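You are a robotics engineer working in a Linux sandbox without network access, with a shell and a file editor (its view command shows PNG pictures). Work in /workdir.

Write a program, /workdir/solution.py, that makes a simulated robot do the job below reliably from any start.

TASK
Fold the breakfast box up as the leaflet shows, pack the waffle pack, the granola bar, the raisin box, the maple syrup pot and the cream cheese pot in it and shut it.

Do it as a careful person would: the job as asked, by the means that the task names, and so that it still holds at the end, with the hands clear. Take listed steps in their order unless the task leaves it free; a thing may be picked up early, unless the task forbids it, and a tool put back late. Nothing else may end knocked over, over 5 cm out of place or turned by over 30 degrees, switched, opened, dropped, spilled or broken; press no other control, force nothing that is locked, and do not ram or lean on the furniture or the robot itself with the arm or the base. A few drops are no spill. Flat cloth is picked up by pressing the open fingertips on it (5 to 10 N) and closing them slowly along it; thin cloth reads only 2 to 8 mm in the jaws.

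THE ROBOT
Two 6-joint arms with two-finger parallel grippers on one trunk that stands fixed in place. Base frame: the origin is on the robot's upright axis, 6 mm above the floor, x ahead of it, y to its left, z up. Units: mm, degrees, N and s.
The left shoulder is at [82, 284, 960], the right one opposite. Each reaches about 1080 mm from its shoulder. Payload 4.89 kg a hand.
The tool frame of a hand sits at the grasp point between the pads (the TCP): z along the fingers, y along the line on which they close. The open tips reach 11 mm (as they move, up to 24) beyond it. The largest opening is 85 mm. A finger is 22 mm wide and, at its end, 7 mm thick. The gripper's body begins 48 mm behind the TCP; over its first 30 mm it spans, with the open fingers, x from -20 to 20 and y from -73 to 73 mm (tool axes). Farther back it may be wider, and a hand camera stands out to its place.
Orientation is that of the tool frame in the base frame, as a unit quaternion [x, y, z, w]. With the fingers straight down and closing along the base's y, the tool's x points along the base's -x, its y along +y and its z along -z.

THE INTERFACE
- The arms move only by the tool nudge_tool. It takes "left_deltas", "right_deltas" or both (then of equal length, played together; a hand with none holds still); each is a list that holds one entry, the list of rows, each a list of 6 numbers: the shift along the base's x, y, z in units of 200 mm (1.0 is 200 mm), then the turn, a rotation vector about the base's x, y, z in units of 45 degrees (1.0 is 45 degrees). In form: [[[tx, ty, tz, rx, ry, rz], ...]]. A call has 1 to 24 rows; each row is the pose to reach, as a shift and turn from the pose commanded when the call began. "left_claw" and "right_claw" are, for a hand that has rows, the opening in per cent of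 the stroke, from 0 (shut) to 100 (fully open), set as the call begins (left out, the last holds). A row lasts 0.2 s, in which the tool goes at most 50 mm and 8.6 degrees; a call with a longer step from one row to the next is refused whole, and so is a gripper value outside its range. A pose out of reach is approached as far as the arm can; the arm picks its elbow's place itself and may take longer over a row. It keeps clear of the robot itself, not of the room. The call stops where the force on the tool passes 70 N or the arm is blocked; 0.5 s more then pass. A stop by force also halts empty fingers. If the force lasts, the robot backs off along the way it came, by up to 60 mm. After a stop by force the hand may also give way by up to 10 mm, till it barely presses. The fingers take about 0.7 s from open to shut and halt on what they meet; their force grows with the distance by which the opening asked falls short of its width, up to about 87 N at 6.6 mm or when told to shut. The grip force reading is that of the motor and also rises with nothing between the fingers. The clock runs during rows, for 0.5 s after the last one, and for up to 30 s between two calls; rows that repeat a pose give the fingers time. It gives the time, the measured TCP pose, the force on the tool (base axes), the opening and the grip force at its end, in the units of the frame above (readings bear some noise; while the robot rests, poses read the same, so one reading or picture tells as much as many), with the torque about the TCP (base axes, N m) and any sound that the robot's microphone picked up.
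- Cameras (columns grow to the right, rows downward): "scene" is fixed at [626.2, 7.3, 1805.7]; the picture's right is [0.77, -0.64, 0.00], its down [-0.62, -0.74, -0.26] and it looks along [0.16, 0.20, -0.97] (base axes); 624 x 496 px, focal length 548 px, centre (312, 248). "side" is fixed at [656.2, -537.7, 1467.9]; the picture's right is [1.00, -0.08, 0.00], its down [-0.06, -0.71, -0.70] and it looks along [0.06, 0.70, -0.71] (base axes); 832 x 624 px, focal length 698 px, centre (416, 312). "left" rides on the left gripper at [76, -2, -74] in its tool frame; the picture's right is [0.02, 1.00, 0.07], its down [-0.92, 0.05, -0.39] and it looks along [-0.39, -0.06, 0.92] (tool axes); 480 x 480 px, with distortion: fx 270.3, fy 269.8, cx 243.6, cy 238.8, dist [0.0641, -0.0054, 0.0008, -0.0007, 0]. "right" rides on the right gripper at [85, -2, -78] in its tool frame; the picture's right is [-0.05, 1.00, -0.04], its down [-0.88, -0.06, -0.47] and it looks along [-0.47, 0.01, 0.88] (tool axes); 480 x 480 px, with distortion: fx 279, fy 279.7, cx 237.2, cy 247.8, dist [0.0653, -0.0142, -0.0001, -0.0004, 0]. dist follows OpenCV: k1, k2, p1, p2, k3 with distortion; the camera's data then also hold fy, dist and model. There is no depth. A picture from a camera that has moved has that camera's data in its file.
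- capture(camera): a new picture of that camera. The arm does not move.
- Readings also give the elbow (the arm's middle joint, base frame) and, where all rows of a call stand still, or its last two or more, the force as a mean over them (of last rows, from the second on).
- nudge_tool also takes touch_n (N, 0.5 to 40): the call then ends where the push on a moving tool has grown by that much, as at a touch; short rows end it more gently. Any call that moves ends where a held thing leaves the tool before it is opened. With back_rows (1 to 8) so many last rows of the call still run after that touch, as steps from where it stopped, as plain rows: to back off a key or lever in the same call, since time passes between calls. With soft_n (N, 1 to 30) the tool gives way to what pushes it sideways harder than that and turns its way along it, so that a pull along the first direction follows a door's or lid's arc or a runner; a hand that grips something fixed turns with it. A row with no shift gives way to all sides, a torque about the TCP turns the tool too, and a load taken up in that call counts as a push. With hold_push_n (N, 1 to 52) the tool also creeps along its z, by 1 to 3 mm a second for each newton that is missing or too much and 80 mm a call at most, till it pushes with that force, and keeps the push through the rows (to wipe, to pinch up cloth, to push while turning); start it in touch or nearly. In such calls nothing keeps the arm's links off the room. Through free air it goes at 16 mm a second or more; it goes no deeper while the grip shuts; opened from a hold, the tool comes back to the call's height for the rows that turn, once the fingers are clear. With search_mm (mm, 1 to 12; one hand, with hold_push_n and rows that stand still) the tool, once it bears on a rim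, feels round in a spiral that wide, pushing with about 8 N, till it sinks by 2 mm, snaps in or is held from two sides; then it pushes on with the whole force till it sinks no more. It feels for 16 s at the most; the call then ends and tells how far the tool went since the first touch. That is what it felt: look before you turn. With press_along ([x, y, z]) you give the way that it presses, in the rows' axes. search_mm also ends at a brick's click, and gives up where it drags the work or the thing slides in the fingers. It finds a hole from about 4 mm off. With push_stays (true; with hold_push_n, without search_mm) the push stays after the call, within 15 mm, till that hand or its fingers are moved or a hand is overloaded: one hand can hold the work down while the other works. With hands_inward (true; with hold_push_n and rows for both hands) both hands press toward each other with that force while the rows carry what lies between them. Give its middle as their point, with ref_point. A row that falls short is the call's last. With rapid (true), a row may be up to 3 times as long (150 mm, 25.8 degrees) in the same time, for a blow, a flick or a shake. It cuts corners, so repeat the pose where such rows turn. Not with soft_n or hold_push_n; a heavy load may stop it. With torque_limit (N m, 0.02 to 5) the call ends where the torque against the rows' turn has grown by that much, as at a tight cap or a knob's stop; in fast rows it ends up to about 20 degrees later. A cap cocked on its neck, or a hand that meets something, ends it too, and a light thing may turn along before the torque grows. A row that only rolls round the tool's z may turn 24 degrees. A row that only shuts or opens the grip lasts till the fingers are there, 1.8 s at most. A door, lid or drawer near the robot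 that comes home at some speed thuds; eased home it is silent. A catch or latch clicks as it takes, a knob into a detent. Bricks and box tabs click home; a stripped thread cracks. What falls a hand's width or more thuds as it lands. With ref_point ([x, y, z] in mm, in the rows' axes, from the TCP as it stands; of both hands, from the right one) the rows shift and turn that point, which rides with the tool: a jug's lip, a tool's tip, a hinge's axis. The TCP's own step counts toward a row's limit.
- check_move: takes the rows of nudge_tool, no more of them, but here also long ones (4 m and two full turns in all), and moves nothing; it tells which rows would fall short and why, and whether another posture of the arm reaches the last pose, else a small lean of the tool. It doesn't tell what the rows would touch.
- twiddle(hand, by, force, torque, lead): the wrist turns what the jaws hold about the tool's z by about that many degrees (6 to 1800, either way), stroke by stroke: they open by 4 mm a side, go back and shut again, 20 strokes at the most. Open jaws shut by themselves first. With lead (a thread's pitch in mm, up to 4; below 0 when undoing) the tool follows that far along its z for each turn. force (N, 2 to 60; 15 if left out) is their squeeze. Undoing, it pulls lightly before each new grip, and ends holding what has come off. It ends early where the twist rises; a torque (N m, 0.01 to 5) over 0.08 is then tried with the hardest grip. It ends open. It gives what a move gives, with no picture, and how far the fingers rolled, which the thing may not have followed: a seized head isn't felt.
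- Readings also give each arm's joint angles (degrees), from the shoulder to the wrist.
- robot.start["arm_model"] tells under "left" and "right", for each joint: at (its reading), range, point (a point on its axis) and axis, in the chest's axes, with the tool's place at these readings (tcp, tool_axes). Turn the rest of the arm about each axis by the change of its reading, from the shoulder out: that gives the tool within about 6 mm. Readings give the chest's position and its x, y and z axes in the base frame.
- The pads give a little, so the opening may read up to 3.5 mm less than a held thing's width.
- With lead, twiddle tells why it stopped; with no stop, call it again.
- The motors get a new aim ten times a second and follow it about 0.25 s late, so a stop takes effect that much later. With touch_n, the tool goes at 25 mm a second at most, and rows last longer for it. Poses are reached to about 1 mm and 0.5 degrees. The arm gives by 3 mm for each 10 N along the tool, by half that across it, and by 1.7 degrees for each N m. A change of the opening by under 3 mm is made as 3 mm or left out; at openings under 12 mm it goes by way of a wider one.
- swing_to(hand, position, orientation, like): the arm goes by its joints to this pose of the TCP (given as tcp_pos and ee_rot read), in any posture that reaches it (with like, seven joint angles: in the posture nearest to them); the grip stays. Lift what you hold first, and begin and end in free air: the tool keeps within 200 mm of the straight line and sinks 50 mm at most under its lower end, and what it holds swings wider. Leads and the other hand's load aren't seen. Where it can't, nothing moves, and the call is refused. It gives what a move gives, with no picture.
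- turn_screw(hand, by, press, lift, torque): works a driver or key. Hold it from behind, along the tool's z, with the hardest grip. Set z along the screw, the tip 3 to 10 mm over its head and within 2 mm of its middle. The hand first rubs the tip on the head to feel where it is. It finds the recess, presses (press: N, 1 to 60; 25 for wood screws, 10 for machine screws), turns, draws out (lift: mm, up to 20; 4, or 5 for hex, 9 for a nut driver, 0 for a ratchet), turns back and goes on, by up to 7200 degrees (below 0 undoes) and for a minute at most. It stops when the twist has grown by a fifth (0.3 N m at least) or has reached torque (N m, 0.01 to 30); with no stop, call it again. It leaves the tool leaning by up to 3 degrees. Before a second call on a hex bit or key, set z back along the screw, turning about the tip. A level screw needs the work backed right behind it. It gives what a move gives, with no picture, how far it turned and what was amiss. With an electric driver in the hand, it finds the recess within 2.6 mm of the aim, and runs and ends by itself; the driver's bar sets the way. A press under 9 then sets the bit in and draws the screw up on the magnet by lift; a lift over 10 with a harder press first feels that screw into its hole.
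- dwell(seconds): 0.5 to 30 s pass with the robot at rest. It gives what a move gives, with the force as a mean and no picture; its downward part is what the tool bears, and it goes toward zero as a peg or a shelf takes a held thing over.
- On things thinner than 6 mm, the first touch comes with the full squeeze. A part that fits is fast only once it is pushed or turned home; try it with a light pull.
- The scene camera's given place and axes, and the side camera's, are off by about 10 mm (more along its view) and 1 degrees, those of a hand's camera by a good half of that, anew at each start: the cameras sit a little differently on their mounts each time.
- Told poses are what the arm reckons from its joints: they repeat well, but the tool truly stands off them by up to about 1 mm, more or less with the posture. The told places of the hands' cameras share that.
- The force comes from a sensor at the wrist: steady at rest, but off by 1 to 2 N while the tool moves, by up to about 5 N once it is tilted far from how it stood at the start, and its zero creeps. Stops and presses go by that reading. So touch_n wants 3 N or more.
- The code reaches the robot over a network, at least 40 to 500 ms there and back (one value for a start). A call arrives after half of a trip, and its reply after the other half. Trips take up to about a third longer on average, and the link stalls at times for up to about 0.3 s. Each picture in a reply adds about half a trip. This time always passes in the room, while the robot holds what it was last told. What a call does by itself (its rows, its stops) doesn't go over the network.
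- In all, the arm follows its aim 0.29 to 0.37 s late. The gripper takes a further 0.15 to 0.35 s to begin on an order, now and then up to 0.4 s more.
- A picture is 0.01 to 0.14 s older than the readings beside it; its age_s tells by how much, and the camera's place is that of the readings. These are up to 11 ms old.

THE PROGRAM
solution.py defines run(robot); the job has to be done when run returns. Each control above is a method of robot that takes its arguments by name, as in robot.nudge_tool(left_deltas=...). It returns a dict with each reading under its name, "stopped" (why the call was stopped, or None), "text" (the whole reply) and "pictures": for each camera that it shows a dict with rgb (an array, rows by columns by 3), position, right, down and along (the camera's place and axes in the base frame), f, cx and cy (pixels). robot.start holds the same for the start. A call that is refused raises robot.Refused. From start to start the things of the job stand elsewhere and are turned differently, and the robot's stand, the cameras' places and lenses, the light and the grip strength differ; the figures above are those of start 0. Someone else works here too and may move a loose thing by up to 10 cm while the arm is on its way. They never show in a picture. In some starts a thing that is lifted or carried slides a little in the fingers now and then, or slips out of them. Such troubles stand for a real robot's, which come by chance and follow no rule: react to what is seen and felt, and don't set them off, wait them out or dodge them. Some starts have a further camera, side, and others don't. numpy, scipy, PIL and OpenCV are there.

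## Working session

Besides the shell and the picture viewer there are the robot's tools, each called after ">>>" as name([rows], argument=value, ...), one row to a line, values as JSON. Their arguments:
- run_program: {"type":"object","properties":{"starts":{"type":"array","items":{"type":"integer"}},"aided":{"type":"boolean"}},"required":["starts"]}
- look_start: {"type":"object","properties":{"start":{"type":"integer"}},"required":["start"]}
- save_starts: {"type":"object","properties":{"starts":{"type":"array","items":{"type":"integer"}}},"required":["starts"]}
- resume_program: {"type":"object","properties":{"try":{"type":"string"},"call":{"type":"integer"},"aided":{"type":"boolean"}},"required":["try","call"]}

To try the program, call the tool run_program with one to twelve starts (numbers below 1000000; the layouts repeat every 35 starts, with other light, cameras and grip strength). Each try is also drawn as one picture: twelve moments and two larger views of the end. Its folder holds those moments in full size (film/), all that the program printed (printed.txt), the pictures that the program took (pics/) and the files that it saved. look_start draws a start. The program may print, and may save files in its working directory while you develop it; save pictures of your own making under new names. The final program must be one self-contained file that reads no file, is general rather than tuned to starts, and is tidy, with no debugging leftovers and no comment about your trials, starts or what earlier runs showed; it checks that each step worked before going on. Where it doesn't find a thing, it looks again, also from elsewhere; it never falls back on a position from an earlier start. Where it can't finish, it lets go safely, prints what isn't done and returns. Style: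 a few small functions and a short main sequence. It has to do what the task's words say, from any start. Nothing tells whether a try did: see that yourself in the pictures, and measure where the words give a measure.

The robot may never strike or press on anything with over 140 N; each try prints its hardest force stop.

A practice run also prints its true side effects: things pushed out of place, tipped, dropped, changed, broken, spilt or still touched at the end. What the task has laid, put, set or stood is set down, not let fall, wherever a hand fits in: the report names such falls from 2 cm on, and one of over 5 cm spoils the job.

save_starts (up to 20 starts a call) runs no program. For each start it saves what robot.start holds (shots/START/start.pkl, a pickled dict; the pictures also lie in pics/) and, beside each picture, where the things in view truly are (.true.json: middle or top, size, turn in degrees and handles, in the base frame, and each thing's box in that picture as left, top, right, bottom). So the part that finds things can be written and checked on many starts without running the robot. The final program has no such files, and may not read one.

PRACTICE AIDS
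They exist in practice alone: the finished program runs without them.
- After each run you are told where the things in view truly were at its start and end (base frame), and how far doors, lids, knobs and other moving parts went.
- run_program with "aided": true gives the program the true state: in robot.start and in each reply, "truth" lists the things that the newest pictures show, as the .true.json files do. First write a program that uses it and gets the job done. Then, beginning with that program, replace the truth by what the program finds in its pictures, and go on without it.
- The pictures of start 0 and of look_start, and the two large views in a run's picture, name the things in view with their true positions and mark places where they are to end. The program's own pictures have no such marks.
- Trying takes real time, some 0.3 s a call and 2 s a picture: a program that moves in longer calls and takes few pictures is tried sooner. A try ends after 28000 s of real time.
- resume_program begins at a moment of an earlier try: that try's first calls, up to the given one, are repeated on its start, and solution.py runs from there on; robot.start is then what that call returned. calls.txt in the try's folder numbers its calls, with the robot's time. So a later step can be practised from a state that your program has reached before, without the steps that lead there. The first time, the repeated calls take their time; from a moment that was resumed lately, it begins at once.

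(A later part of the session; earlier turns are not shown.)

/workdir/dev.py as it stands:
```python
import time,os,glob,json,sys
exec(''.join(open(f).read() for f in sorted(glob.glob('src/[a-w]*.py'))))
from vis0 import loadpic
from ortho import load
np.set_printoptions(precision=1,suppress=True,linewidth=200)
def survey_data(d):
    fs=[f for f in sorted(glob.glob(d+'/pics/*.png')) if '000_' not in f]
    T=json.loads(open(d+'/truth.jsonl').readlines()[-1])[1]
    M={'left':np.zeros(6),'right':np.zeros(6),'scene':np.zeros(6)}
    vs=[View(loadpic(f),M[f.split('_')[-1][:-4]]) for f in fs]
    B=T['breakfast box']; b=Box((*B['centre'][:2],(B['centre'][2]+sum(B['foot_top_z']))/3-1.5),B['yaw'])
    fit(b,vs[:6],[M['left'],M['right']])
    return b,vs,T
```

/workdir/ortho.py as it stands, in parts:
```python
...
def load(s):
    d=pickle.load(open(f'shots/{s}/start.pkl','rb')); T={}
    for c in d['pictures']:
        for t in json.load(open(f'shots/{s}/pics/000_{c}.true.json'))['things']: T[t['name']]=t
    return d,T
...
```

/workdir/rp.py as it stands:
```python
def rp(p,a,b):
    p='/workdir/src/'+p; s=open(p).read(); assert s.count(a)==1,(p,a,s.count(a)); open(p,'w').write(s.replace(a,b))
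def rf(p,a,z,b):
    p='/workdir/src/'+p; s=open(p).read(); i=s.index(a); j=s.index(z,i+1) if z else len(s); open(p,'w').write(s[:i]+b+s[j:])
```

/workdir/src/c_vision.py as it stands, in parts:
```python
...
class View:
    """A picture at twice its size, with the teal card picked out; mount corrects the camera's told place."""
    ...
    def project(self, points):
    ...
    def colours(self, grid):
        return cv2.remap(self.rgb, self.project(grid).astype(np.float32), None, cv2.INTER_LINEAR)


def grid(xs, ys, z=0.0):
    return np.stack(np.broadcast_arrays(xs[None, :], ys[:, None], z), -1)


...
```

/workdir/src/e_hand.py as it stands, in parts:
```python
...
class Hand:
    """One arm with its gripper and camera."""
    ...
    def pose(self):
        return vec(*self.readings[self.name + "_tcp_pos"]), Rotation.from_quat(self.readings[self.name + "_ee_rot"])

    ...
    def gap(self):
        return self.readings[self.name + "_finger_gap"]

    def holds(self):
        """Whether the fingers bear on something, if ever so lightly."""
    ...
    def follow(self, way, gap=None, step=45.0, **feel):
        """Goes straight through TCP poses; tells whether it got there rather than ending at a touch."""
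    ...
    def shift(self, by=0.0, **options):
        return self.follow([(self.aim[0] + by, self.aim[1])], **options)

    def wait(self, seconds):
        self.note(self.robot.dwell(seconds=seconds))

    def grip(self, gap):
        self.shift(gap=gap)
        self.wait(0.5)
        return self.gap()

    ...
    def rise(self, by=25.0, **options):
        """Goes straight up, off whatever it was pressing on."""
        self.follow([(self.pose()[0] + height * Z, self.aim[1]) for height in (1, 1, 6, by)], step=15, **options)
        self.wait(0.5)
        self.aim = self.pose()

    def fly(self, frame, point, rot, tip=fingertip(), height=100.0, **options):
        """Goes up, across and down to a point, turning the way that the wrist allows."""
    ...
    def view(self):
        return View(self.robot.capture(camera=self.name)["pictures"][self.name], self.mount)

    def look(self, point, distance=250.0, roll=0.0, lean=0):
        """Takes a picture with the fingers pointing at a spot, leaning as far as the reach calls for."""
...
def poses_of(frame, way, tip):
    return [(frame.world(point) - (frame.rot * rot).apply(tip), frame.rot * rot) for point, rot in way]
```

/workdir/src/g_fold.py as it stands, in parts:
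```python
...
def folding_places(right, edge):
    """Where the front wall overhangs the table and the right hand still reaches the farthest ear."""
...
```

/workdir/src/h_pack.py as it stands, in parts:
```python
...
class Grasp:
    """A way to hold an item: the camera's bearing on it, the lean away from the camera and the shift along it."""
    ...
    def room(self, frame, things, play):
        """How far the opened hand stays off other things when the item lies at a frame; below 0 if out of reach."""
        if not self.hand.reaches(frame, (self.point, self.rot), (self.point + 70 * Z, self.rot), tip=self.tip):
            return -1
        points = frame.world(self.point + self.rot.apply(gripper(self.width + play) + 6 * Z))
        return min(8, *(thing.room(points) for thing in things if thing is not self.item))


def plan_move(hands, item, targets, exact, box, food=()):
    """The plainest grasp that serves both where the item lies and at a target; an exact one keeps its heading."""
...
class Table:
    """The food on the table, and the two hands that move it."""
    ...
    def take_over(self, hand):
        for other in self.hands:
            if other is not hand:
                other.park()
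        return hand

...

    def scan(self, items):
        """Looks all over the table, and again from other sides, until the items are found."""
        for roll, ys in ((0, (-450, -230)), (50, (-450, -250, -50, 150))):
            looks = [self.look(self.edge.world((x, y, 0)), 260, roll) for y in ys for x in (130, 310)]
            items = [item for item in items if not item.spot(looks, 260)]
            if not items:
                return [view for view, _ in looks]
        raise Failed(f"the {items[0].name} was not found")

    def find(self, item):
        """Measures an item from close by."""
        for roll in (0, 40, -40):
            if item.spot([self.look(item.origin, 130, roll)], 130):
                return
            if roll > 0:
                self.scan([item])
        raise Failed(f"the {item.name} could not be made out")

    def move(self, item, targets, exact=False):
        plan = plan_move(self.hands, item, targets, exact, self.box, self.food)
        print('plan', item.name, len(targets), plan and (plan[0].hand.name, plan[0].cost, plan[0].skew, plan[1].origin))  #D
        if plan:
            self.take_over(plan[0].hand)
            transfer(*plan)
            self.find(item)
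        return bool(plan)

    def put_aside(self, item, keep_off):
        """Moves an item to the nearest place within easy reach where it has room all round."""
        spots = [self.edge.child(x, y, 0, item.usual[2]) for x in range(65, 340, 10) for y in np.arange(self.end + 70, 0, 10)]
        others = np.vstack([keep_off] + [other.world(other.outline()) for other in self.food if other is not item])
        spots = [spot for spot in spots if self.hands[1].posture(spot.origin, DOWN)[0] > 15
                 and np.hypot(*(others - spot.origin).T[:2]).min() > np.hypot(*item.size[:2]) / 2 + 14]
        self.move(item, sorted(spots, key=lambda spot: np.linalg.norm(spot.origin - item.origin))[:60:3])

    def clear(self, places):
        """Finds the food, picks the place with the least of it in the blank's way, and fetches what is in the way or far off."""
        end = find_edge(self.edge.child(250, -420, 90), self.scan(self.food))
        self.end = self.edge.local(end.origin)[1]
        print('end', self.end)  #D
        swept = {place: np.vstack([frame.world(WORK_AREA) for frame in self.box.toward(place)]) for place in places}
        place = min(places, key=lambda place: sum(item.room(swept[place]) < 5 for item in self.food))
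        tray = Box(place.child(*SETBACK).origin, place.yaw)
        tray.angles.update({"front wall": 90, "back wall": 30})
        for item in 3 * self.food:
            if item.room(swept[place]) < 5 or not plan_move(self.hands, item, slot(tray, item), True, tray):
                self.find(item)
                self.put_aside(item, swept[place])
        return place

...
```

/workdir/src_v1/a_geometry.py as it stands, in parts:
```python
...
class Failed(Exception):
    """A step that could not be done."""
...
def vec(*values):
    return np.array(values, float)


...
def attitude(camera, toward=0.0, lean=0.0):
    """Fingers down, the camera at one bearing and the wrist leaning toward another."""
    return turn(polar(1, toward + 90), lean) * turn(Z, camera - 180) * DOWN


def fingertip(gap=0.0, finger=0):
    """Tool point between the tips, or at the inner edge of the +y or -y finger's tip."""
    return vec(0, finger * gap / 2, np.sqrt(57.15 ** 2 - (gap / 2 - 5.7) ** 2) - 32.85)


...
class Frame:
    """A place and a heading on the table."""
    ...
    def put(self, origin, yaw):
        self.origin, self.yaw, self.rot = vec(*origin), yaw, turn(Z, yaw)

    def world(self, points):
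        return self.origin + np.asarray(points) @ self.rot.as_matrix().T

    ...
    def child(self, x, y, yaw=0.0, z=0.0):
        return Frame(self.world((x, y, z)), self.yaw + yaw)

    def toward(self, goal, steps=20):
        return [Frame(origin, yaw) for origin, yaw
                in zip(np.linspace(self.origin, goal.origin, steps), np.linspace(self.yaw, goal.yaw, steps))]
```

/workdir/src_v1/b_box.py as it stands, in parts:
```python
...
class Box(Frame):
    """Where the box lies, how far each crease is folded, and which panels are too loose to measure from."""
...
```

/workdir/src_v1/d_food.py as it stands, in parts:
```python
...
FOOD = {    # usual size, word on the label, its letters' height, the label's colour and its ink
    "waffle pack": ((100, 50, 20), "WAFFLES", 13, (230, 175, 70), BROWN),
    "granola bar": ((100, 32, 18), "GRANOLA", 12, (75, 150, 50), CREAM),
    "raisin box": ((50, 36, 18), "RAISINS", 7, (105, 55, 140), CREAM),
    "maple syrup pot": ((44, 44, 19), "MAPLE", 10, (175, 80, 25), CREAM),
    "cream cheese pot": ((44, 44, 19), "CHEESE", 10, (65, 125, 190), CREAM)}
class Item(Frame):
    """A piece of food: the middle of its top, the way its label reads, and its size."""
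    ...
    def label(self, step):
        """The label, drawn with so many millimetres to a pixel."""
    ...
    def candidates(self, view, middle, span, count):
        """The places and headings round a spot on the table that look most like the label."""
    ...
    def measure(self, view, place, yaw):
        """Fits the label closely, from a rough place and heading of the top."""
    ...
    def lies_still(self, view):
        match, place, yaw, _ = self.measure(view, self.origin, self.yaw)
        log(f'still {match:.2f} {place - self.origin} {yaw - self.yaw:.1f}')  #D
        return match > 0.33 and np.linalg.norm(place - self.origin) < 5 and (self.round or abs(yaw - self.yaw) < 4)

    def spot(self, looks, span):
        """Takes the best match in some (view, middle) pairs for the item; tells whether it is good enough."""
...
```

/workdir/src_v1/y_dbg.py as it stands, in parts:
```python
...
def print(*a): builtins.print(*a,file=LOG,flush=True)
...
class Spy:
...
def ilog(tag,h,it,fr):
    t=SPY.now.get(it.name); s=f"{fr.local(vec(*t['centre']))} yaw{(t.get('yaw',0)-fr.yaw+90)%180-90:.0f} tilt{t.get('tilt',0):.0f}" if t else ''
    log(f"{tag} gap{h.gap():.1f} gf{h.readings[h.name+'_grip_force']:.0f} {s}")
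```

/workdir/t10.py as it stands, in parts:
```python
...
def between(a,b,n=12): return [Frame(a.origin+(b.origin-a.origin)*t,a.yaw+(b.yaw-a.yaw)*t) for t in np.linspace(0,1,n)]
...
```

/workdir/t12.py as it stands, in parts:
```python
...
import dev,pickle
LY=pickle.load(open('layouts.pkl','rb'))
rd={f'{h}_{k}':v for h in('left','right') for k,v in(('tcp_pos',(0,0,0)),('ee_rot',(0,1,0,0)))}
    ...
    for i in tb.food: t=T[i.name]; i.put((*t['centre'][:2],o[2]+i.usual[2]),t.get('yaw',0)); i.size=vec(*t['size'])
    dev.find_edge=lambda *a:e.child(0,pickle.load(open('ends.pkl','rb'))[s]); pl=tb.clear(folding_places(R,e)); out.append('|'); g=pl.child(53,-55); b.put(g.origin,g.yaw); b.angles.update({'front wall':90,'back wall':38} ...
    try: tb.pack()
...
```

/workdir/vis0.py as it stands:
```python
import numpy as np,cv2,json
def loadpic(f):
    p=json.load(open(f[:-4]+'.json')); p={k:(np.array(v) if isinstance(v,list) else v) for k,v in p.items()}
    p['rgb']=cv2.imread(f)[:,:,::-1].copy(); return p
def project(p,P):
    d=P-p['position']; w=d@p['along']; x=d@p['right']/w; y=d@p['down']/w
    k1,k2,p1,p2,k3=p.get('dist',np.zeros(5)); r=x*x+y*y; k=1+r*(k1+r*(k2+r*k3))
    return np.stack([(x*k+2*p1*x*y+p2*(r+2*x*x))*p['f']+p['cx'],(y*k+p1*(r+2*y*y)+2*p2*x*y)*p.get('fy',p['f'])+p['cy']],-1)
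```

```bash
cd /workdir && cat > k4.py <<'E'
def run(robot):
    robot = Spy(robot)
    readings = dict(robot.start)
    left, right = hands = Hand(robot, "left", readings), Hand(robot, "right", readings)
    h=min(hands,key=lambda h:h.pose()[0][2])
    def show(tag):
        t=SPY.T['waffle pack']; print(tag,h.gap(),h.readings[h.name+'_grip_force'],t['centre'],t['yaw'],t['tilt'])
    g0=h.gap()-12
    for g in np.arange(g0+3.5,g0-9,-0.25):
        h.shift(gap=g+4); h.grip(g); show(f'{g:.2f}')
        if h.holds():
            h.shift(10*Z,step=2); ok=h.holds(); show(f'   up {ok}')
            if ok:
                h.shift(40*Z,step=25); h.shift(-60*X,step=25); h.shift(60*X,step=25); show('   carried'); h.shift(-40*Z,step=25)
            h.shift(-10*Z,step=2)
            if ok: break
    h.grip(g0+8); h.rise(60)
E
./bd k4.py; grep -n -A4 'plan waffle' runs/054_start191/log.txt | cut -c1-150 | head -24
```

```text
10:plan waffle pack 20 ('right', 56, 10, array([ 930. , -250.2,  757.1]))
11-63 still 0.70 [0.7 0.5 0. ] -0.1 |
12-108 ask-1.0 gap51.6 gf1 [-0.7 -0.6 -9.1] yaw3 tilt0 |
13-112 down gap50.7 gf0 [73.3 -10.4 -9.1] yaw-73 tilt0 |
14-120 spot waffl 0.72 err[0. -1.5] -0 w-0.3 |
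--
16:plan waffle pack 20 ('right', 46, 10, array([ 930. , -250.2,  757.1]))
17-126 still 0.72 [0.4 0.2 0. ] 0.0 |
18-153 ask0.0 gap52.8 gf1 [-1.2 -0. -9.1] yaw0 tilt0 |
19-157 down gap51.9 gf0 [72.1 -11.2 -9.1] yaw-72 tilt0 |
20-165 spot waffl 0.73 err[0.4 -1.6] 0 w-0.4 |
--
22:plan waffle pack 20 ('right', 46, 10, array([ 930. , -250.2,  757.1]))
23-171 still 0.72 [0.4 0.3 0. ] -0.1 |
24-198 ask0.0 gap52.8 gf1 [-1.1 -0.2 -9.1] yaw1 tilt0 |
25-202 down gap51.9 gf0 [72. -12.2 -9.1] yaw-70 tilt0 |
26-210 spot waffl 0.71 err[-1. -1.6] 0 w-0.4 |
--
109:plan waffle pack 1 None
110:plan waffle pack 20 ('right', 36, 0, array([ 930. , -250.2,  757.1]))
111-666 still 0.71 [0.2 0.1 0. ] 0.1 |
112-693 ask0.0 gap48.0 gf1 [-1. -0.5 -9.1] yaw-0 tilt0 |
113-697 down gap48.0 gf1 [0.1 0.2 -9.1] yaw0 tilt0 |
114-705 spot waffl 0.85 err[-0.6 -0. ] -0 w-0.6 |
```

>>> resume_program(try="056_start330", call=68, aided=true)

```text
start 330: the program ran to its end; ended at 223 s after 64 calls; force stops 0; side effects: none; picture: runs/059_start330/film.png
truly, at the start (base frame, mm): breakfast box middle [812.0, 216.0, 737.0], turned -7.0 degrees; waffle pack middle [1039.0, -36.0, 746.0], turned 124.0 degrees; breakfast box inside top [812.0, 217.0, 739.0], turned -7.0 degrees; granola bar middle [751.0, -229.0, 745.0], turned 175.0 degrees; raisin box middle [973.0, -228.0, 745.0], turned -57.0 degrees; maple syrup pot middle [917.0, -109.0, 745.0], turned 52.0 degrees; cream cheese pot middle [773.0, -102.0, 745.0], turned 105.0 degrees; breakfast box left side middle [685.0, 231.0, 737.0], turned to 0.0 degrees (shut 90.0, open 0.0); breakfast box left front ear middle [671.0, 114.0, 737.0], turned to -0.0 degrees (shut 90.0, open 0.0); breakfast box left back ear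 middle [699.0, 347.0, 737.0], turned to 0.0 degrees (shut 90.0, open 0.0); breakfast box front wall middle [798.0, 98.0, 737.0], turned to -0.0 degrees (shut 90.0, open 0.0); breakfast box wall top middle [795.0, 68.0, 737.0], turned to -0.0 degrees (shut 90.0, open 0.0); breakfast box back wall middle [826.0, 333.0, 737.0], turned to -0.0 degrees (shut 90.0, open 0.0); breakfast box left lid wing middle [722.0, 462.0, 737.0], turned to 0.0 degrees (shut 90.0, open 0.0); breakfast box inner wall middle [791.0, 39.0, 737.0], turned to -0.0 degrees (shut 90.0, open 0.0); breakfast box lid middle [839.0, 445.0, 737.0], turned to 0.0 degrees (shut 90.0, open 0.0)
truly, at the end (base frame, mm): breakfast box middle [812.0, 216.0, 737.0], turned -7.0 degrees; waffle pack middle [1039.0, -34.0, 746.0], turned 125.0 degrees; breakfast box inside top [812.0, 217.0, 739.0], turned -7.0 degrees; granola bar middle [751.0, -229.0, 745.0], turned 175.0 degrees; raisin box middle [973.0, -228.0, 745.0], turned -57.0 degrees; maple syrup pot middle [917.0, -109.0, 745.0], turned 52.0 degrees; cream cheese pot middle [773.0, -102.0, 745.0], turned 105.0 degrees; breakfast box right front ear middle [925.0, 84.0, 737.0], turned to -0.0 degrees (shut 90.0, open 0.0); breakfast box right side middle [939.0, 201.0, 737.0], turned to 0.0 degrees (shut 90.0, open 0.0); breakfast box inner wall middle [791.0, 39.0, 737.0], turned to -0.0 degrees (shut 90.0, open 0.0); breakfast box wall top middle [795.0, 68.0, 737.0], turned to -0.0 degrees (shut 90.0, open 0.0); breakfast box front wall middle [798.0, 98.0, 737.0], turned to -0.0 degrees (shut 90.0, open 0.0); breakfast box right back ear middle [953.0, 317.0, 737.0], turned to 0.0 degrees (shut 90.0, open 0.0); breakfast box leaflet middle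 [1188.0, 328.0, 868.0], turned -95.0 degrees; breakfast box left front ear middle [671.0, 114.0, 737.0], turned to -0.0 degrees (shut 90.0, open 0.0); breakfast box back wall middle [826.0, 333.0, 737.0], turned to 0.0 degrees (shut 90.0, open 0.0)
truly, parts that move: breakfast box left side turns from 90 (shut) to 0 (open) degrees: 0 at the start, 0 to 0 on the way, 0 at the end; breakfast box left front ear turns from 90 (shut) to 0 (open) degrees: -0 at the start, -0 to -0 on the way, -0 at the end; breakfast box left back ear turns from 90 (shut) to 0 (open) degrees: 0 at the start, 0 to 0 on the way, 0 at the end; breakfast box front wall turns from 90 (shut) to 0 (open) degrees: -0 at the start, -0 to -0 on the way, -0 at the end; breakfast box wall top turns from 90 (shut) to 0 (open) degrees: -0 at the start, -0 to -0 on the way, -0 at the end; breakfast box back wall turns from 90 (shut) to 0 (open) degrees: -0 at the start, -0 to -0 on the way, 0 at the end; breakfast box left lid wing turns from 90 (shut) to 0 (open) degrees: 0 at the start, 0 to 0 on the way, 0 at the end; breakfast box inner wall turns from 90 (shut) to 0 (open) degrees: -0 at the start, -0 to -0 on the way, -0 at the end
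```

```bash
cd /workdir && cat runs/059*/log.txt
```

```text
60.30 60.8 0.2 [1039.0, -36.0, 746.0] 124.0 0
60.05 60.0 0.2 [1040.0, -36.0, 746.0] 124.0 0
59.80 60.0 0.2 [1040.0, -36.0, 746.0] 124.0 0
59.55 60.0 0.1 [1040.0, -36.0, 746.0] 124.0 0
59.30 60.0 0.0 [1040.0, -36.0, 746.0] 124.0 0
59.05 58.8 0.0 [1040.0, -36.0, 746.0] 124.0 0
58.80 58.8 0.0 [1040.0, -36.0, 746.0] 124.0 0
58.55 58.8 0.0 [1040.0, -36.0, 746.0] 124.0 0
58.30 58.8 0.1 [1040.0, -36.0, 746.0] 124.0 0
58.05 58.0 0.7 [1040.0, -36.0, 746.0] 124.0 0
57.80 58.0 0.0 [1041.0, -36.0, 746.0] 124.0 0
57.55 58.0 0.1 [1041.0, -36.0, 746.0] 124.0 0
57.30 58.0 3.4 [1041.0, -36.0, 746.0] 124.0 0
   up True 57.5 2.9 [1039.0, -35.0, 753.0] 124.0 6
   carried 57.2 0.1 [1038.0, -34.0, 746.0] 124.0 0
```

```bash
cd /workdir && cp -r src src_v2 && cat rp.py && sed -n 18,95p src/h_pack.py && sed -n 92,115p src/d_food.py; grep -h ' spot ' runs/04[3-9]_*/log.txt runs/05[0-5]_*/log.txt | awk '{print $3,$4}' | python3 -c "
import sys,collections,numpy as np
D=collections.defaultdict(list)
for l in sys.stdin: a,b=l.split(); D[a].append(float(b))
for k,v in D.items(): print(k,len(v),sorted(v)[:22])"
```

```text
def rp(p,a,b):
    p='/workdir/src/'+p; s=open(p).read(); assert s.count(a)==1,(p,a,s.count(a)); open(p,'w').write(s.replace(a,b))
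def rf(p,a,z,b):
    p='/workdir/src/'+p; s=open(p).read(); i=s.index(a); j=s.index(z,i+1) if z else len(s); open(p,'w').write(s[:i]+b+s[j:])
                     + [(a, b, -d) for a, d in ((100, 85), (-60, 100)) for b in (-25, 0, 25)])


class Grasp:
    """A way to hold an item: the camera's bearing on it, the lean away from the camera and the shift along it."""

    def __init__(self, hand, item, camera, lean, along):
        across = 0 if item.size[0] < 60 and (camera + 45) % 180 > 90 else 1
        self.skew = 0 if item.round else abs((camera + 90 * across) % 180 - 90)
        self.hand, self.item, self.rot = hand, item, attitude(camera, camera + 180, lean)
        self.least, skew, tilt = item.size[across], np.radians(min(self.skew, 60)), np.radians(abs(lean))
        self.width = self.least / np.cos(skew) + 22 * np.tan(skew)
        self.tip = fingertip(min(self.width, 85)) - 6 * Z
        self.point = vec(along, 0, 4 + 11 * np.sin(tilt) + 6 * np.cos(tilt) - item.usual[2])
        self.cost = abs(lean) + 2 * self.skew + abs(along) + 4 * hand.side + 3 * (1 - across)

    def room(self, frame, things, play):
        """How far the opened hand stays off other things when the item lies at a frame; below 0 if out of reach."""
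        if not self.hand.reaches(frame, (self.point, self.rot), (self.point + 70 * Z, self.rot), tip=self.tip):
            return -1
        points = frame.world(self.point + self.rot.apply(gripper(self.width + play) + 6 * Z))
        return min(8, *(thing.room(points) for thing in things if thing is not self.item))


def plan_move(hands, item, targets, exact, box, food=()):
    """The plainest grasp that serves both where the item lies and at a target; an exact one keeps its heading."""
    things, leans = [box, *food], range(-20, 51, 10)
    grasps = [Grasp(hand, item, camera, lean, along) for hand in hands for camera in range(0, 360, 10)
              for lean in (leans[1:4] if hand.side > 0 and box.angles["front wall"] else leans)     # the arm crosses the box
              for along in ((0, -25, 25) if item.size[0] > 60 else (0,))]
    rooms = {grasp: grasp.room(item, things, 12) for grasp in grasps
             if (grasp.cost < 30 and not grasp.skew if exact else grasp.skew <= 30)}
    for grasp in sorted((grasp for grasp in rooms if rooms[grasp] > 0), key=lambda g: g.cost - 3 * rooms[g]):
        for target in targets:
            turned = [target.child(0, 0, yaw) for yaw in range(0, 360, 180 if exact and not item.round else 10)]
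            best = max(turned, key=lambda frame: grasp.room(frame, things, 6))
            if grasp.room(best, things, 6) > 0:
                return grasp, best
    return None


def squeeze(grasp):
    """Tries ever smaller openings until the item is just held; the jaws make no fine steps, so they open in between."""
    for gap in np.arange(grasp.width + 1.5, grasp.least - 7, -0.25):
        grasp.hand.shift(gap=gap + 4)
        grasp.hand.grip(gap)
        if grasp.hand.holds():
            ilog(f'ask{gap - grasp.width:.1f}', grasp.hand, grasp.item, grasp.item)  #D
            return True
    return False


def transfer(grasp, target):
    """Picks the item up and sets it down at the target, unless a last look shows that it has been moved."""
    hand, item, pose, tip = grasp.hand, grasp.item, (grasp.point, grasp.rot), grasp.tip
    lift = 78 if target.origin[2] > item.origin[2] + 1 else 42
    hand.fly(item, grasp.point + 30 * Z, grasp.rot, tip=tip, gap=grasp.width + 12)
    hand.wait(0.5)
    if not item.lies_still(hand.view()):
        return hand.rise(70)
    if hand.move(item, pose, tip=tip, step=2, touch_n=4) and squeeze(grasp):
        hand.shift(5 * Z, step=2)
        hand.fly(target, grasp.point + 30 * Z, grasp.rot, tip=tip, height=lift, step=25)
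        hand.move(target, pose, tip=tip, step=2, touch_n=4)
        ilog('down', hand, item, target)  #D
        item.put(target.origin, target.yaw)
    hand.grip(grasp.width + 6)
    hand.rise(70)


class Table:
    """The food on the table, and the two hands that move it."""

    def __init__(self, hands, box, edge):
        self.hands, self.box, self.edge, self.food = hands, box, edge, [Item(name) for name in SLOTS]
        self.end = 0.0      # how far along its edge the table goes to the right

    def take_over(self, hand):
        return -found.fun, vec(*found.x[:2], place[2]), found.x[2], found.x[3] / 100

    def lies_still(self, view):
        match, place, yaw, _ = self.measure(view, self.origin, self.yaw)
        log(f'still {match:.2f} {place - self.origin} {yaw - self.yaw:.1f}')  #D
        return match > 0.33 and np.linalg.norm(place - self.origin) < 5 and (self.round or abs(yaw - self.yaw) < 4)

    def spot(self, looks, span):
        """Takes the best match in some (view, middle) pairs for the item; tells whether it is good enough."""
        found = [self.measure(view, *entry[1:]) for view, middle in looks for entry in self.candidates(view, middle, span, 3)]
        if len(looks) == 1:     # a close look favours the place where the item is expected
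            match, *pose = self.measure(looks[0][0], self.origin, self.yaw)
            found.append((match + 0.1, *pose))
        match, place, yaw, scale = max(found, key=lambda entry: entry[0])
        log(f'spot {self.name[:5]} {match:.2f} {ferr(self, place, yaw, scale)}')  #D
        if match < (0.7 if self.round else 0.62):
            return False
        self.put(place, yaw)
        self.size = self.usual * scale
        return True


raisi 138 [0.81, 0.82, 0.83, 0.83, 0.85, 0.85, 0.85, 0.86, 0.86, 0.88, 0.88, 0.88, 0.88, 0.88, 0.88, 0.89, 0.89, 0.89, 0.89, 0.89, 0.89, 0.89]
waffl 142 [0.66, 0.71, 0.72, 0.73, 0.73, 0.75, 0.75, 0.75, 0.75, 0.75, 0.76, 0.76, 0.76, 0.76, 0.76, 0.76, 0.76, 0.76, 0.76, 0.76, 0.77, 0.77]
grano 141 [0.44, 0.44, 0.78, 0.78, 0.79, 0.8, 0.8, 0.8, 0.81, 0.81, 0.82, 0.82, 0.82, 0.82, 0.82, 0.82, 0.82, 0.83, 0.83, 0.83, 0.83, 0.83]
cream 146 [0.44, 0.44, 0.45, 0.46, 0.47, 0.48, 0.51, 0.64, 0.65, 0.67, 0.67, 0.68, 0.68, 0.69, 0.71, 0.71, 0.71, 0.75, 0.75, 0.75, 0.76, 0.77]
maple 124 [0.81, 0.83, 0.83, 0.84, 0.85, 0.85, 0.85, 0.85, 0.85, 0.85, 0.86, 0.86, 0.86, 0.87, 0.87, 0.87, 0.87, 0.87, 0.87, 0.87, 0.87, 0.87]
```

```bash
cd /workdir && for f in $(grep -lP 'spot cream 0\.[0-6]' runs/04[3-9]_*/log.txt runs/05[0-5]_*/log.txt); do echo $f; grep -E 'spot cream|plan cream' $f | cut -c1-60 | sed 's/spot cream//' | tr '\n' ' '; echo; done
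```

```text
runs/043_start0/log.txt
58  0.71 err[-0.1 0.2] 1 w1.4 | 61  0.90 err[-1. -0.9] 1 w0.3 | plan cream cheese pot 20 ('left', 44, 0, array([908.1, -91.5 127  0.68 err[0.7 -0.4] -1 w0.2 | 130  0.91 err[1. -0.6] 1 w-0.5 | 639  0.68 err[0.7 -0.5] -1 w-0.7 | 642  0.91 err[1.2 -0.8] 1 w-0.2 | plan cream cheese pot 1 ('right', 6, 0, array([767. , 171.2, 708  0.78 err[0.3 0. ] 1 w-0.1 | 
runs/043_start2/log.txt
56  0.77 err[0.7 1. ] 1 w0.7 | 586  0.92 err[0.8 1.4] 1 w0.2 | plan cream cheese pot 1 ('left', 4, 0, array([809.3, 165.4,  653  0.69 err[1.4 1.6] -1 w1.5 | 656  0.92 err[0.7 1.2] 1 w0.9 | 
runs/044_start151/log.txt
56  0.44 err[-171.8 45.8] -21 w-3.5 | 83  0.79 err[0.3 -1.7] 1 w0.7 | 624  0.76 err[-0.6 -0.4] 1 w0.9 | plan cream cheese pot 1 ('left', 17, 0, array([776.2, 166.2, 704  0.80 err[1.1 -1.1] 1 w-1.0 | 
runs/044_start154/log.txt
58  0.44 err[-245.8 47.9] 62 w-3.1 | 85  0.83 err[1.2 -1.7] 1 w-0.5 | 143  0.65 err[0.4 -0.6] 1 w-3.3 | 146  0.46 err[-0.4 -1.4] -2 w-1.9 | 161  0.45 err[-223.2 75.8] 64 w1.1 | 188  0.84 err[0.9 -1.6] 1 w-0.4 | 191  0.81 err[0.4 -0.5] 1 w-0.7 | plan cream cheese pot 20 ('left', 34, 0, array([ 911.7, -104 253  0.92 err[0.7 0.9] 1 w-0.5 | 
runs/048_start154/log.txt
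58  0.47 err[-245.7 48.9] 62 w0.2 | 85  0.83 err[0.7 -2.1] 1 w-0.6 | 143  0.64 err[0.8 -1.5] 1 w-3.3 | 146  0.51 err[0.5 -2.2] -1 w-3.3 | 161  0.48 err[-245.8 49.6] 62 w3.6 | 188  0.83 err[0.8 -2.2] 1 w-0.4 | 191  0.80 err[0.3 -1.1] 1 w-1.0 | plan cream cheese pot 20 ('left', 34, 0, array([910.5, -95.7 261  0.93 err[-0.8 0.5] 0 w-0.4 | 803  0.93 err[-0.6 0.6] 0 w-0.4 | plan cream cheese pot 1 ('right', 16, 0, array([764.2, 232.3 862  0.91 err[-0.4 1.5] 1 w-1.2 | 
runs/048_start180/log.txt
54  0.81 err[-3.2 -2. ] 0 w-0.0 | 585  0.67 err[-3.9 -1.3] -1 w-4.4 | 588  0.81 err[-1.6 0. ] 0 w1.5 | plan cream cheese pot 1 ('right', 6, 0, array([803.5, 106.9, 657  0.80 err[-1.4 -1.3] 0 w0.8 | 
runs/054_start196/log.txt
54  0.67 err[2.8 0.5] 1 w0.7 | 81  0.79 err[2.1 0.4] 1 w0.6 | 621  0.75 err[1.4 -0.2] 1 w-0.2 | plan cream cheese pot 1 ('right', 19, 0, array([820.9, 106.  693  0.90 err[0.8 0.3] 1 w0.1 | 
```

```bash
cd /workdir && nproc && cat > t18.py <<'E'
exec(open('dev.py').read())
import re,pickle
from multiprocessing import Pool
cv2.setNumThreads(1)
def log(*a): pass
def ferr(*a): return ''
def cases():
    out=[]
    for d in sorted(glob.glob('runs/04[348]_*')+glob.glob('runs/05[45]_*')):
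        try:
            l=[l for l in open(d+'/log.txt') if l[0]=='['][0]
            a=[np.array(x.split(),float) for x in re.findall(r'\[(.*?)\]',l)]; M={'left':a[2],'right':a[3]}
        except Exception: continue
        fs=[f for f in sorted(glob.glob(d+'/pics/*.png'),key=lambda f:int(f.split('/')[-1].split('_')[0])) if '/000_' not in f]
        rows=[json.loads(l) for l in open(d+'/truth.jsonl')][1:]
        if len(fs)!=len(rows): continue
        for f,r in zip(fs,rows):
            c=f.split('_')[-1][:-4]
            if c in M and len(r)>2: out.append((f,M[c],{k:r[1][k] for k in r[2] if k in FOOD},a[1][2]))
    return out
def true_fit(job):
    (f,m,T,z),name=job; t=T[name]; it=Item(name); v=View(loadpic(f),m)
    p=vec(*t['centre'][:2],t['foot_top_z'][1])
    if not (abs(v.project(p)-480)<420).all(): return None
    s,p,yaw,sc=it.measure(v,p,t['yaw'])
    g=np.arange(-24,24.1,.5)
    return f,s,np.linalg.norm(v.eye-p),v.colours(Frame(p,yaw).world(grid(g,-g)*t['size'][0]/44)),sc*44/t['size'][0]
if __name__=='__main__':
    C=cases(); print(len(C)); ims=[]; R={}
    for name in ('cream cheese pot','maple syrup pot'):
        with Pool() as P: r=[x for x in P.map(true_fit,[(c,name) for c in C if name in c[2]]) if x]
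        R[name]=r
        for lo,hi in ((0,200),(200,280),(280,360),(360,450),(450,900)):
            s=[x[1] for x in r if lo<x[2]<=hi]; print(name,lo,len(s),(100*np.percentile(s,[5,10,25,50,75,95])).round())
        a=np.mean([x[3] for x in r if x[1]>.7 and x[2]<280],0); l=np.zeros((97,97,3)); l[20:76,16:80]=cv2.resize(Item(name).label(1),None,fx=2,fy=2)
        bad=sorted([x for x in r if x[2]<300 and x[1]>.3],key=lambda x:x[1])[:24:3]; print([(x[0][5:],round(x[1],2)) for x in bad])
        ims.append(np.hstack([a,l]+[x[3] for x in bad]))
    pickle.dump(R,open('/tmp/pots.pkl','wb'))
    cv2.imwrite('/tmp/a.png',cv2.resize(np.vstack(ims)[...,::-1].astype(np.uint8),None,fx=1.8,fy=1.8))
E
time python3 t18.py
```

```text
2
2246
cream cheese pot 0 69 [44. 56. 68. 77. 80. 82.]
cream cheese pot 200 236 [44. 63. 74. 81. 82. 84.]
cream cheese pot 280 270 [ 7. 33. 60. 75. 81. 84.]
cream cheese pot 360 175 [13. 38. 66. 75. 82. 84.]
cream cheese pot 450 231 [-81. -68.  26.  59.  70.  79.]
[('054_start195/pics/671_right.png', np.float64(0.33)), ('043_start0/pics/595_right.png', np.float64(0.36)), ('048_start154/pics/177_left.png', np.float64(0.41)), ('055_start206/pics/747_right.png', np.float64(0.44)), ('054_start191/pics/877_right.png', np.float64(0.51)), ('044_start154/pics/173_left.png', np.float64(0.55)), ('043_start0/pics/697_right.png', np.float64(0.58)), ('043_start0/pics/648_right.png', np.float64(0.6))]
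maple syrup pot 0 78 [30. 46. 73. 83. 86. 87.]
maple syrup pot 200 208 [32. 68. 84. 86. 87. 88.]
maple syrup pot 280 259 [-80. -71.  65.  83.  86.  88.]
maple syrup pot 360 196 [48. 66. 76. 82. 85. 88.]
maple syrup pot 450 128 [ 3. 11. 53. 72. 79. 84.]
[('055_start177/pics/667_left.png', np.float64(0.3)), ('055_start206/pics/807_right.png', np.float64(0.34)), ('055_start201/pics/549_right.png', np.float64(0.4)), ('044_start173/pics/514_left.png', np.float64(0.41)), ('043_start2/pics/647_left.png', np.float64(0.48)), ('055_start200/pics/685_right.png', np.float64(0.56)), ('048_start181/pics/692_right.png', np.float64(0.6)), ('043_start0/pics/529_right.png', np.float64(0.64))]
real	2m38.442s
user	4m35.106s
sys	0m19.410s
```

View /tmp/a.png

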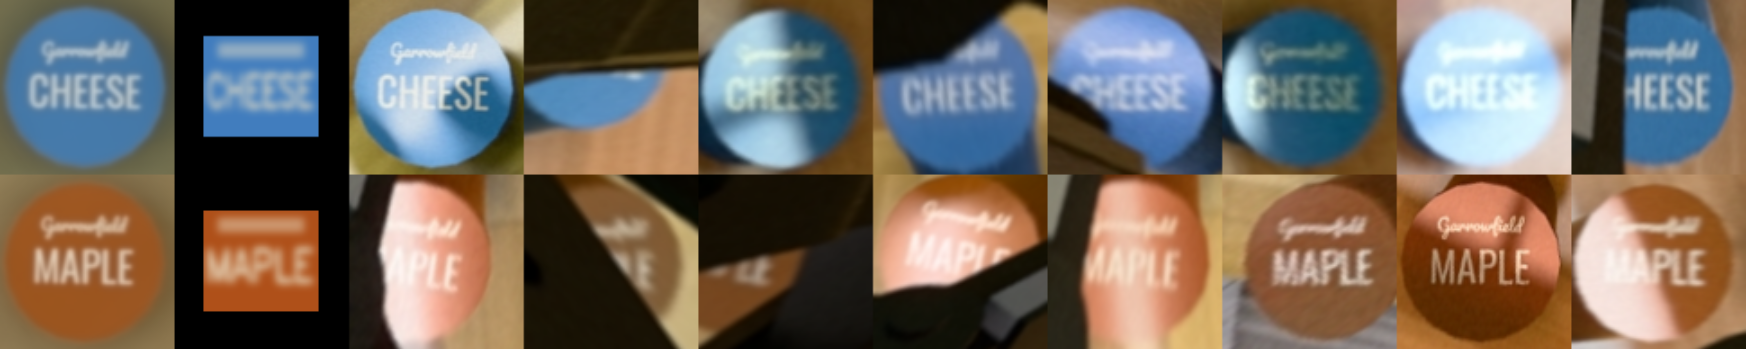

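```bash
cd /workdir; grep -H ' still ' runs/04[3-9]_*/log.txt runs/05[0-5]_*/log.txt | sort -k3 -n | head -32 | cut -c6-90
```

```text
055_start189/log.txt:118 still -0.77 [1.5 5. 0. ] 11.8 |
054_start191/log.txt:818 still -0.71 [1.5 -0.9 0. ] -11.9 |
054_start188/log.txt:453 still -0.32 [3.5 -1. 0. ] 1.2 |
054_start187/log.txt:450 still -0.29 [2.1 2.1 0. ] -11.7 |
055_start209/log.txt:556 still -0.09 [0.2 -4.4 0. ] -5.3 |
055_start200/log.txt:547 still 0.01 [0.5 0.7 0. ] 4.1 |
043_start15/log.txt:638 still 0.05 [-1. 6.2 0. ] -1.7 |
044_start162/log.txt:68 still 0.14 [-1.4 1.6 0. ] -8.0 |
044_start144/log.txt:824 still 0.41 [-0.8 0.4 0. ] -0.4 |
054_start196/log.txt:624 still 0.41 [-0. -1.2 0. ] -0.8 |
044_start144/log.txt:66 still 0.54 [9.6 0.7 0. ] -0.2 |
048_start184/log.txt:564 still 0.54 [-2.4 0.4 0. ] -1.6 |
044_start148/log.txt:628 still 0.57 [0.8 1.3 0. ] 1.0 |
044_start162/log.txt:228 still 0.57 [-1.7 -1.5 0. ] 0.3 |
048_start181/log.txt:634 still 0.60 [0.4 0.5 0. ] 0.3 |
043_start15/log.txt:777 still 0.65 [1.8 0.3 0. ] -1.6 |
048_start154/log.txt:194 still 0.65 [1.2 -1.4 0. ] 0.2 |
044_start154/log.txt:194 still 0.66 [0.9 -2.7 0. ] 0.4 |
048_start178/log.txt:577 still 0.67 [0.7 -0. 0. ] -0.9 |
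044_start144/log.txt:901 still 0.68 [1.7 -1.2 0. ] 0.0 |
048_start181/log.txt:558 still 0.68 [1.2 -1.3 0. ] 0.2 |
048_start154/log.txt:628 still 0.69 [-0.5 -2.9 0. ] -0.0 |
055_start200/log.txt:628 still 0.69 [1.1 -1.8 0. ] -1.2 |
054_start191/log.txt:63 still 0.70 [0.7 0.5 0. ] -0.1 |
054_start194/log.txt:606 still 0.70 [-0.5 -1.7 0. ] -1.2 |
054_start198/log.txt:455 still 0.70 [0.5 -0.4 0. ] 0.3 |
048_start154/log.txt:806 still 0.71 [0.8 -3.2 0. ] 0.2 |
048_start176/log.txt:65 still 0.71 [-1. -1.9 0. ] 0.3 |
054_start191/log.txt:666 still 0.71 [0.2 0.1 0. ] 0.1 |
054_start198/log.txt:527 still 0.71 [1.2 -0.4 0. ] 0.0 |
055_start202/log.txt:61 still 0.71 [-2.1 -0.4 0. ] 0.3 |
055_start209/log.txt:624 still 0.71 [-0.7 -0.6 0. ] -0.3 |
```

```bash
cd /workdir && python3 - <<'E'
from rp import *
rf('h_pack.py','class Grasp:','    def room(self, frame','''class Grasp:
    """A way to take an item: the camera's bearing on it, the lean away from the camera and the shift along it."""

    def __init__(self, hand, item, camera, lean, along):
        across = 0 if item.size[0] < 60 and (camera + 45) % 180 > 90 else 1
        self.skew = 0 if item.round else (camera + 90 * across) % 180 - 90
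        self.hand, self.item, self.rot = hand, item, attitude(camera, camera + 180, lean)
        skew, tilt = np.radians(min(abs(self.skew), 60)), np.radians(abs(lean))
        self.width = item.size[across] / np.cos(skew) + (22 * np.cos(tilt) + 15 * np.tan(tilt)) * np.tan(skew)
        self.fits = abs(self.skew) <= 30 and self.width + 4 < np.hypot(*item.size[:2])
        self.tip = fingertip(min(self.width, 85)) - 6 * Z
        self.point = vec(along, 0, 4 + 11 * np.sin(tilt) + 6 * np.cos(tilt) - item.usual[2])
        self.cost = abs(lean) + 9 * abs(self.skew) + abs(along) + 4 * hand.side + 3 * (1 - across)

    def misses(self):
        """How often the item has been missed with the hand in about this attitude."""
        return sum((self.rot * rot.inv()).magnitude() < 0.3 for rot in self.item.missed)

''')
rf('h_pack.py','def plan_move','class Table','''def plan_move(hands, item, targets, exact, box, food=()):
    """The plainest grasp that serves both where the item lies and at a target; an exact target keeps its heading.

    Fingers that stand askew cannot carry the item; they only turn it so that it can be taken squarely.
    """
    things, leans = [box, *food], range(-20, 51, 10)
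    grasps = [Grasp(hand, item, camera, lean, along) for hand in hands for camera in range(0, 360, 10)
              for lean in (leans[1:4] if hand.side > 0 and box.angles["front wall"] else leans)     # the arm crosses the box
              for along in ((0, -25, 25) if item.size[0] > 60 else (0,))]
    rooms = {grasp: grasp.room(item, things, 12) for grasp in grasps if (grasp.cost < 30 if exact else grasp.fits)}
    for grasp in sorted((g for g in rooms if rooms[g] > 0), key=lambda g: g.cost - 3 * rooms[g] + 30 * g.misses()):
        yaws = [grasp.skew + 20 * np.sign(grasp.skew)] if grasp.skew else range(0, 360, 180 if exact and not item.round else 10)
        for target in [item] if grasp.skew else targets:
            best = max((target.child(0, 0, yaw) for yaw in yaws), key=lambda frame: grasp.room(frame, things, 6))
            if grasp.room(best, things, 6) > 0:
                return grasp, best
    return None


def lift_off(hand, width):
    """Tries ever smaller openings until the item just comes up; the jaws make no fine steps, so they open in between."""
    for gap in np.arange(width + 1.5, width - 7, -0.25):
        hand.shift(gap=gap + 4)
        hand.grip(gap)
        if hand.holds():
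            hand.shift(10 * Z, step=2)
            log(f"ask{gap - width:.1f} gap{hand.gap()} gf{hand.readings[hand.name + '_grip_force']:.0f}")  #D
            if hand.holds():
                return True
            hand.shift(-10 * Z, step=2)
    return False


def transfer(grasp, target):
    """Brings the item to the target, unless a last look shows that it has been moved; tells whether it took the item."""
    hand, item, pose, tip = grasp.hand, grasp.item, (grasp.point, grasp.rot), grasp.tip
    hand.fly(item, grasp.point + 30 * Z, grasp.rot, tip=tip, gap=grasp.width + 12)
    hand.wait(0.5)
    if not (item.lies_still(hand.view()) and hand.move(item, pose, tip=tip, step=2, touch_n=4)):
        return False
    if grasp.skew:
        hand.grip(grasp.width + 3)
        return hand.follow([poses_of(frame, [pose], tip)[0] for frame in item.toward(target)])
    if not lift_off(hand, grasp.width):
        return False
    height = 78 if target.origin[2] > item.origin[2] + 1 else 42
    hand.fly(target, grasp.point + 30 * Z, grasp.rot, tip=tip, height=height, step=25)
    hand.move(target, pose, tip=tip, step=2, touch_n=4)
    ilog('down', hand, item, target)  #D
    return True


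''')
rf('h_pack.py','    def scan(self, items):','    def put_aside','''    def scan(self, items):
        """Looks all over the table, closely at what is doubtful and again from other sides, until the items are found."""
        for roll, ys in ((0, (-450, -230)), (50, (-450, -250, -50, 150)), (-50, (-550, -350, -150, 50))):
            looks = [self.look(self.edge.world((x, y, 0)), 260, roll) for y in ys for x in (130, 310)]
            items = [item for item in items if not (item.spot(looks, 260) or self.make_out(item, (roll, roll - 45)))]
            if not items:
                return [view for view, _ in looks]
        raise Failed(f"the {items[0].name} was not found")

    def make_out(self, item, rolls):
        """Measures an item from close by, from one side after another, as its label may glare."""
        return any(item.spot([self.look(item.origin, 130, roll)], 130) for roll in rolls)

    def find(self, item):
        if not self.make_out(item, (0, 45, -45)):
            self.scan([item])
            if not self.make_out(item, (0, 90, -90, 45, -45, 22, -22)):
                raise Failed(f"the {item.name} could not be made out")

    def move(self, item, targets, exact=False):
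        plan = plan_move(self.hands, item, targets, exact, self.box, self.food)
        print('plan', item.name, len(targets), plan and (plan[0].hand.name, plan[0].cost, plan[0].skew, plan[1].origin))  #D
        if plan:
            grasp, target = plan
            hand = self.take_over(grasp.hand)
            if transfer(grasp, target):
                item.put(target.origin, target.yaw)
            else:
                item.missed.append(grasp.rot)
            hand.grip(max(grasp.width + 6, hand.gap()))
            hand.rise(70)
            self.find(item)
        return bool(plan)

''')
rp('h_pack.py','for item in 3 * self.food:','for item in 5 * self.food:')
rp('d_food.py','        self.size = self.usual\n','        self.size, self.missed = self.usual, []\n')
rf('d_food.py','    def spot(self, looks, span):',None,'''    def spot(self, looks, span):
        """Takes the best match in some (view, middle) pairs for the item; tells whether it is good enough."""
        found = [self.measure(view, *entry[1:]) for view, middle in looks for entry in self.candidates(view, middle, span, 5)]
        if len(looks) == 1:     # a close look favours the place where the item is expected
            match, *pose = self.measure(looks[0][0], self.origin, self.yaw)
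            found.append((match + 0.1, *pose))
        match, place, yaw, scale = max(found, key=lambda entry: entry[0])
        log(f'spot {self.name[:5]} {match:.2f} {ferr(self, place, yaw, scale)}')  #D
        sure = match >= (0.7 if self.round else 0.62)
        if sure or len(looks) > 1:
            self.put(place, yaw)
            self.size = self.usual * scale
        return sure


''')
E
tail -c 300 src_v2/d_food.py | cat -A | tail -4; head -3 src/e_hand.py; sed -n '/^class Table/,$p' src/h_pack.py | tail -42
```

```text
        self.size = self.usual * scale$
        return True$
$
$
# ---------------------------------------------------------------- moving

class Hand:
            hand.rise(70)
            self.find(item)
        return bool(plan)

    def put_aside(self, item, keep_off):
        """Moves an item to the nearest place within easy reach where it has room all round."""
        spots = [self.edge.child(x, y, 0, item.usual[2]) for x in range(65, 340, 10) for y in np.arange(self.end + 70, 0, 10)]
        others = np.vstack([keep_off] + [other.world(other.outline()) for other in self.food if other is not item])
        spots = [spot for spot in spots if self.hands[1].posture(spot.origin, DOWN)[0] > 15
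                 and np.hypot(*(others - spot.origin).T[:2]).min() > np.hypot(*item.size[:2]) / 2 + 14]
        self.move(item, sorted(spots, key=lambda spot: np.linalg.norm(spot.origin - item.origin))[:60:3])

    def clear(self, places):
        """Finds the food, picks the place with the least of it in the blank's way, and fetches what is in the way or far off."""
        end = find_edge(self.edge.child(250, -420, 90), self.scan(self.food))
        self.end = self.edge.local(end.origin)[1]
        print('end', self.end)  #D
        swept = {place: np.vstack([frame.world(WORK_AREA) for frame in self.box.toward(place)]) for place in places}
        place = min(places, key=lambda place: sum(item.room(swept[place]) < 5 for item in self.food))
        tray = Box(place.child(*SETBACK).origin, place.yaw)
        tray.angles.update({"front wall": 90, "back wall": 30})
        for item in 5 * self.food:
            if item.room(swept[place]) < 5 or not plan_move(self.hands, item, slot(tray, item), True, tray):
                self.find(item)
                self.put_aside(item, swept[place])
        return place

    def packed(self, item):
        x, y, _ = self.box.local(item.world(item.outline())).T
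        return abs(x).max() < 92 and -78 < y.min() and y.max() < 89

    def pack(self):
        for item in 3 * list(np.repeat(self.food, 2)):
            if not self.packed(item):
                locate(self.take_over(self.hands[1]), self.box)
                self.find(item)
                if not self.move(item, slot(self.box, item), exact=True):
                    self.put_aside(item, self.box.world(WORK_AREA))
        if not all(map(self.packed, self.food)):
            raise Failed("not in the box: " + ", ".join(item.name for item in self.food if not self.packed(item)))
```

```bash
cd /workdir && python3 - <<'E'
from rp import *
rp('d_food.py','''tells whether it is good enough."""''','''gives how well it matches."""''')
rp('d_food.py','''        sure = match >= (0.7 if self.round else 0.62)
        if sure or len(looks) > 1:
            self.put(place, yaw)
            self.size = self.usual * scale
        return sure
''','''        if match > self.certain or len(looks) > 1:
            self.put(place, yaw)
            self.size = self.usual * scale
        return match
''')
rp('d_food.py','self.size, self.missed = self.usual, []\n','self.size, self.certain, self.missed = self.usual, 0.7 if self.round else 0.62, []\n')
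rp('h_pack.py','if not (item.spot(looks, 260) or self.make_out(item, (roll, roll - 45)))]','if not self.recognise(item, looks)]')
rp('h_pack.py','''"""Looks all over the table, closely at what is doubtful and again from other sides, until the items are found."""''','''"""Looks all over the table, and again from other sides, until the items are found."""''')
rp('h_pack.py','''    def make_out(self''','''    def recognise(self, item, looks):
        """Whether the item shows in some wide looks; a doubtful match is settled from close by."""
        match = item.spot(looks, 260)
        return match > item.certain or match > 0.52 and self.make_out(item, (0, 45, -45))

    def make_out(self''')
rp('h_pack.py','], 130) for roll in rolls)','], 130) > item.certain for roll in rolls)')
E
cat > t19.py <<'E'
exec(open('dev.py').read())
import pickle
from multiprocessing import Pool
cv2.setNumThreads(1)
LY=pickle.load(open('layouts.pkl','rb')); E=pickle.load(open('ends.pkl','rb'))
OUT=[]
def print(*a): pass
def transfer(g,t):
    OUT.append(f"{g.item.name[:3]}:{g.hand.name[0]}{g.cost}"+(f"/SKEW{g.skew}" if g.skew else ''))
    if g.skew: t.put(t.origin,t.yaw-5*np.sign(g.skew))
    return True
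Hand.grip=Hand.rise=Hand.park=lambda *a:0
def sim(s):
    global find_edge
    OUT.clear(); o,yaw,eo,ey,T=LY[s]; d,_=load(s); rd=dict(d); hands=Hand(None,'left',rd),Hand(None,'right',rd)
    box,edge=Box(o,yaw),Frame(eo,ey); tb=Table(hands,box,edge)
    for it in tb.food:
        if it.name not in T: it.put((0,-2000,0),0); OUT.append('?'+it.name[:3]); continue
        t=T[it.name]; it.put((*t['centre'][:2],eo[2]+it.usual[2]),t.get('yaw',0)); it.size=vec(*t['size'])
    tb.food=[it for it in tb.food if it.name in T]
    tb.scan=tb.find=lambda *a:0; find_edge=lambda *a: edge.child(0,E[s])
    place=tb.clear(folding_places(hands[1],edge))
    return s,list(OUT)
if __name__=='__main__':
    with Pool() as P:
        for s,o in P.map(sim,range(35)): sys.stdout.write(f"{s} {' '.join(o)}\n")
E
time python3 t19.py
```

```text
0 cre:l44
1 waf:l34
2 
3 
4 rai:r-4 gra:r161/SKEW-10 gra:r46
5 
6 
7 
8 rai:r-4
9 
10 waf:l54
11 gra:r46
12 
13 
14 waf:r-4 cre:l34
15 
16 waf:r126/SKEW10
17 rai:r6 map:r-4
18 rai:r126/SKEW10 cre:r-4 rai:r26
19 
20 rai:r-4 gra:r-4
21 
22 waf:r36 gra:r-4 cre:r-4 map:l4
23 
24 
25 
26 gra:r16
27 waf:r36
28 gra:l79
29 gra:l54
30 rai:r26
31 waf:r216/SKEW-20
32 
33 map:r-4
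34 
real	1m0.370s
user	1m51.994s
sys	0m0.380s
```

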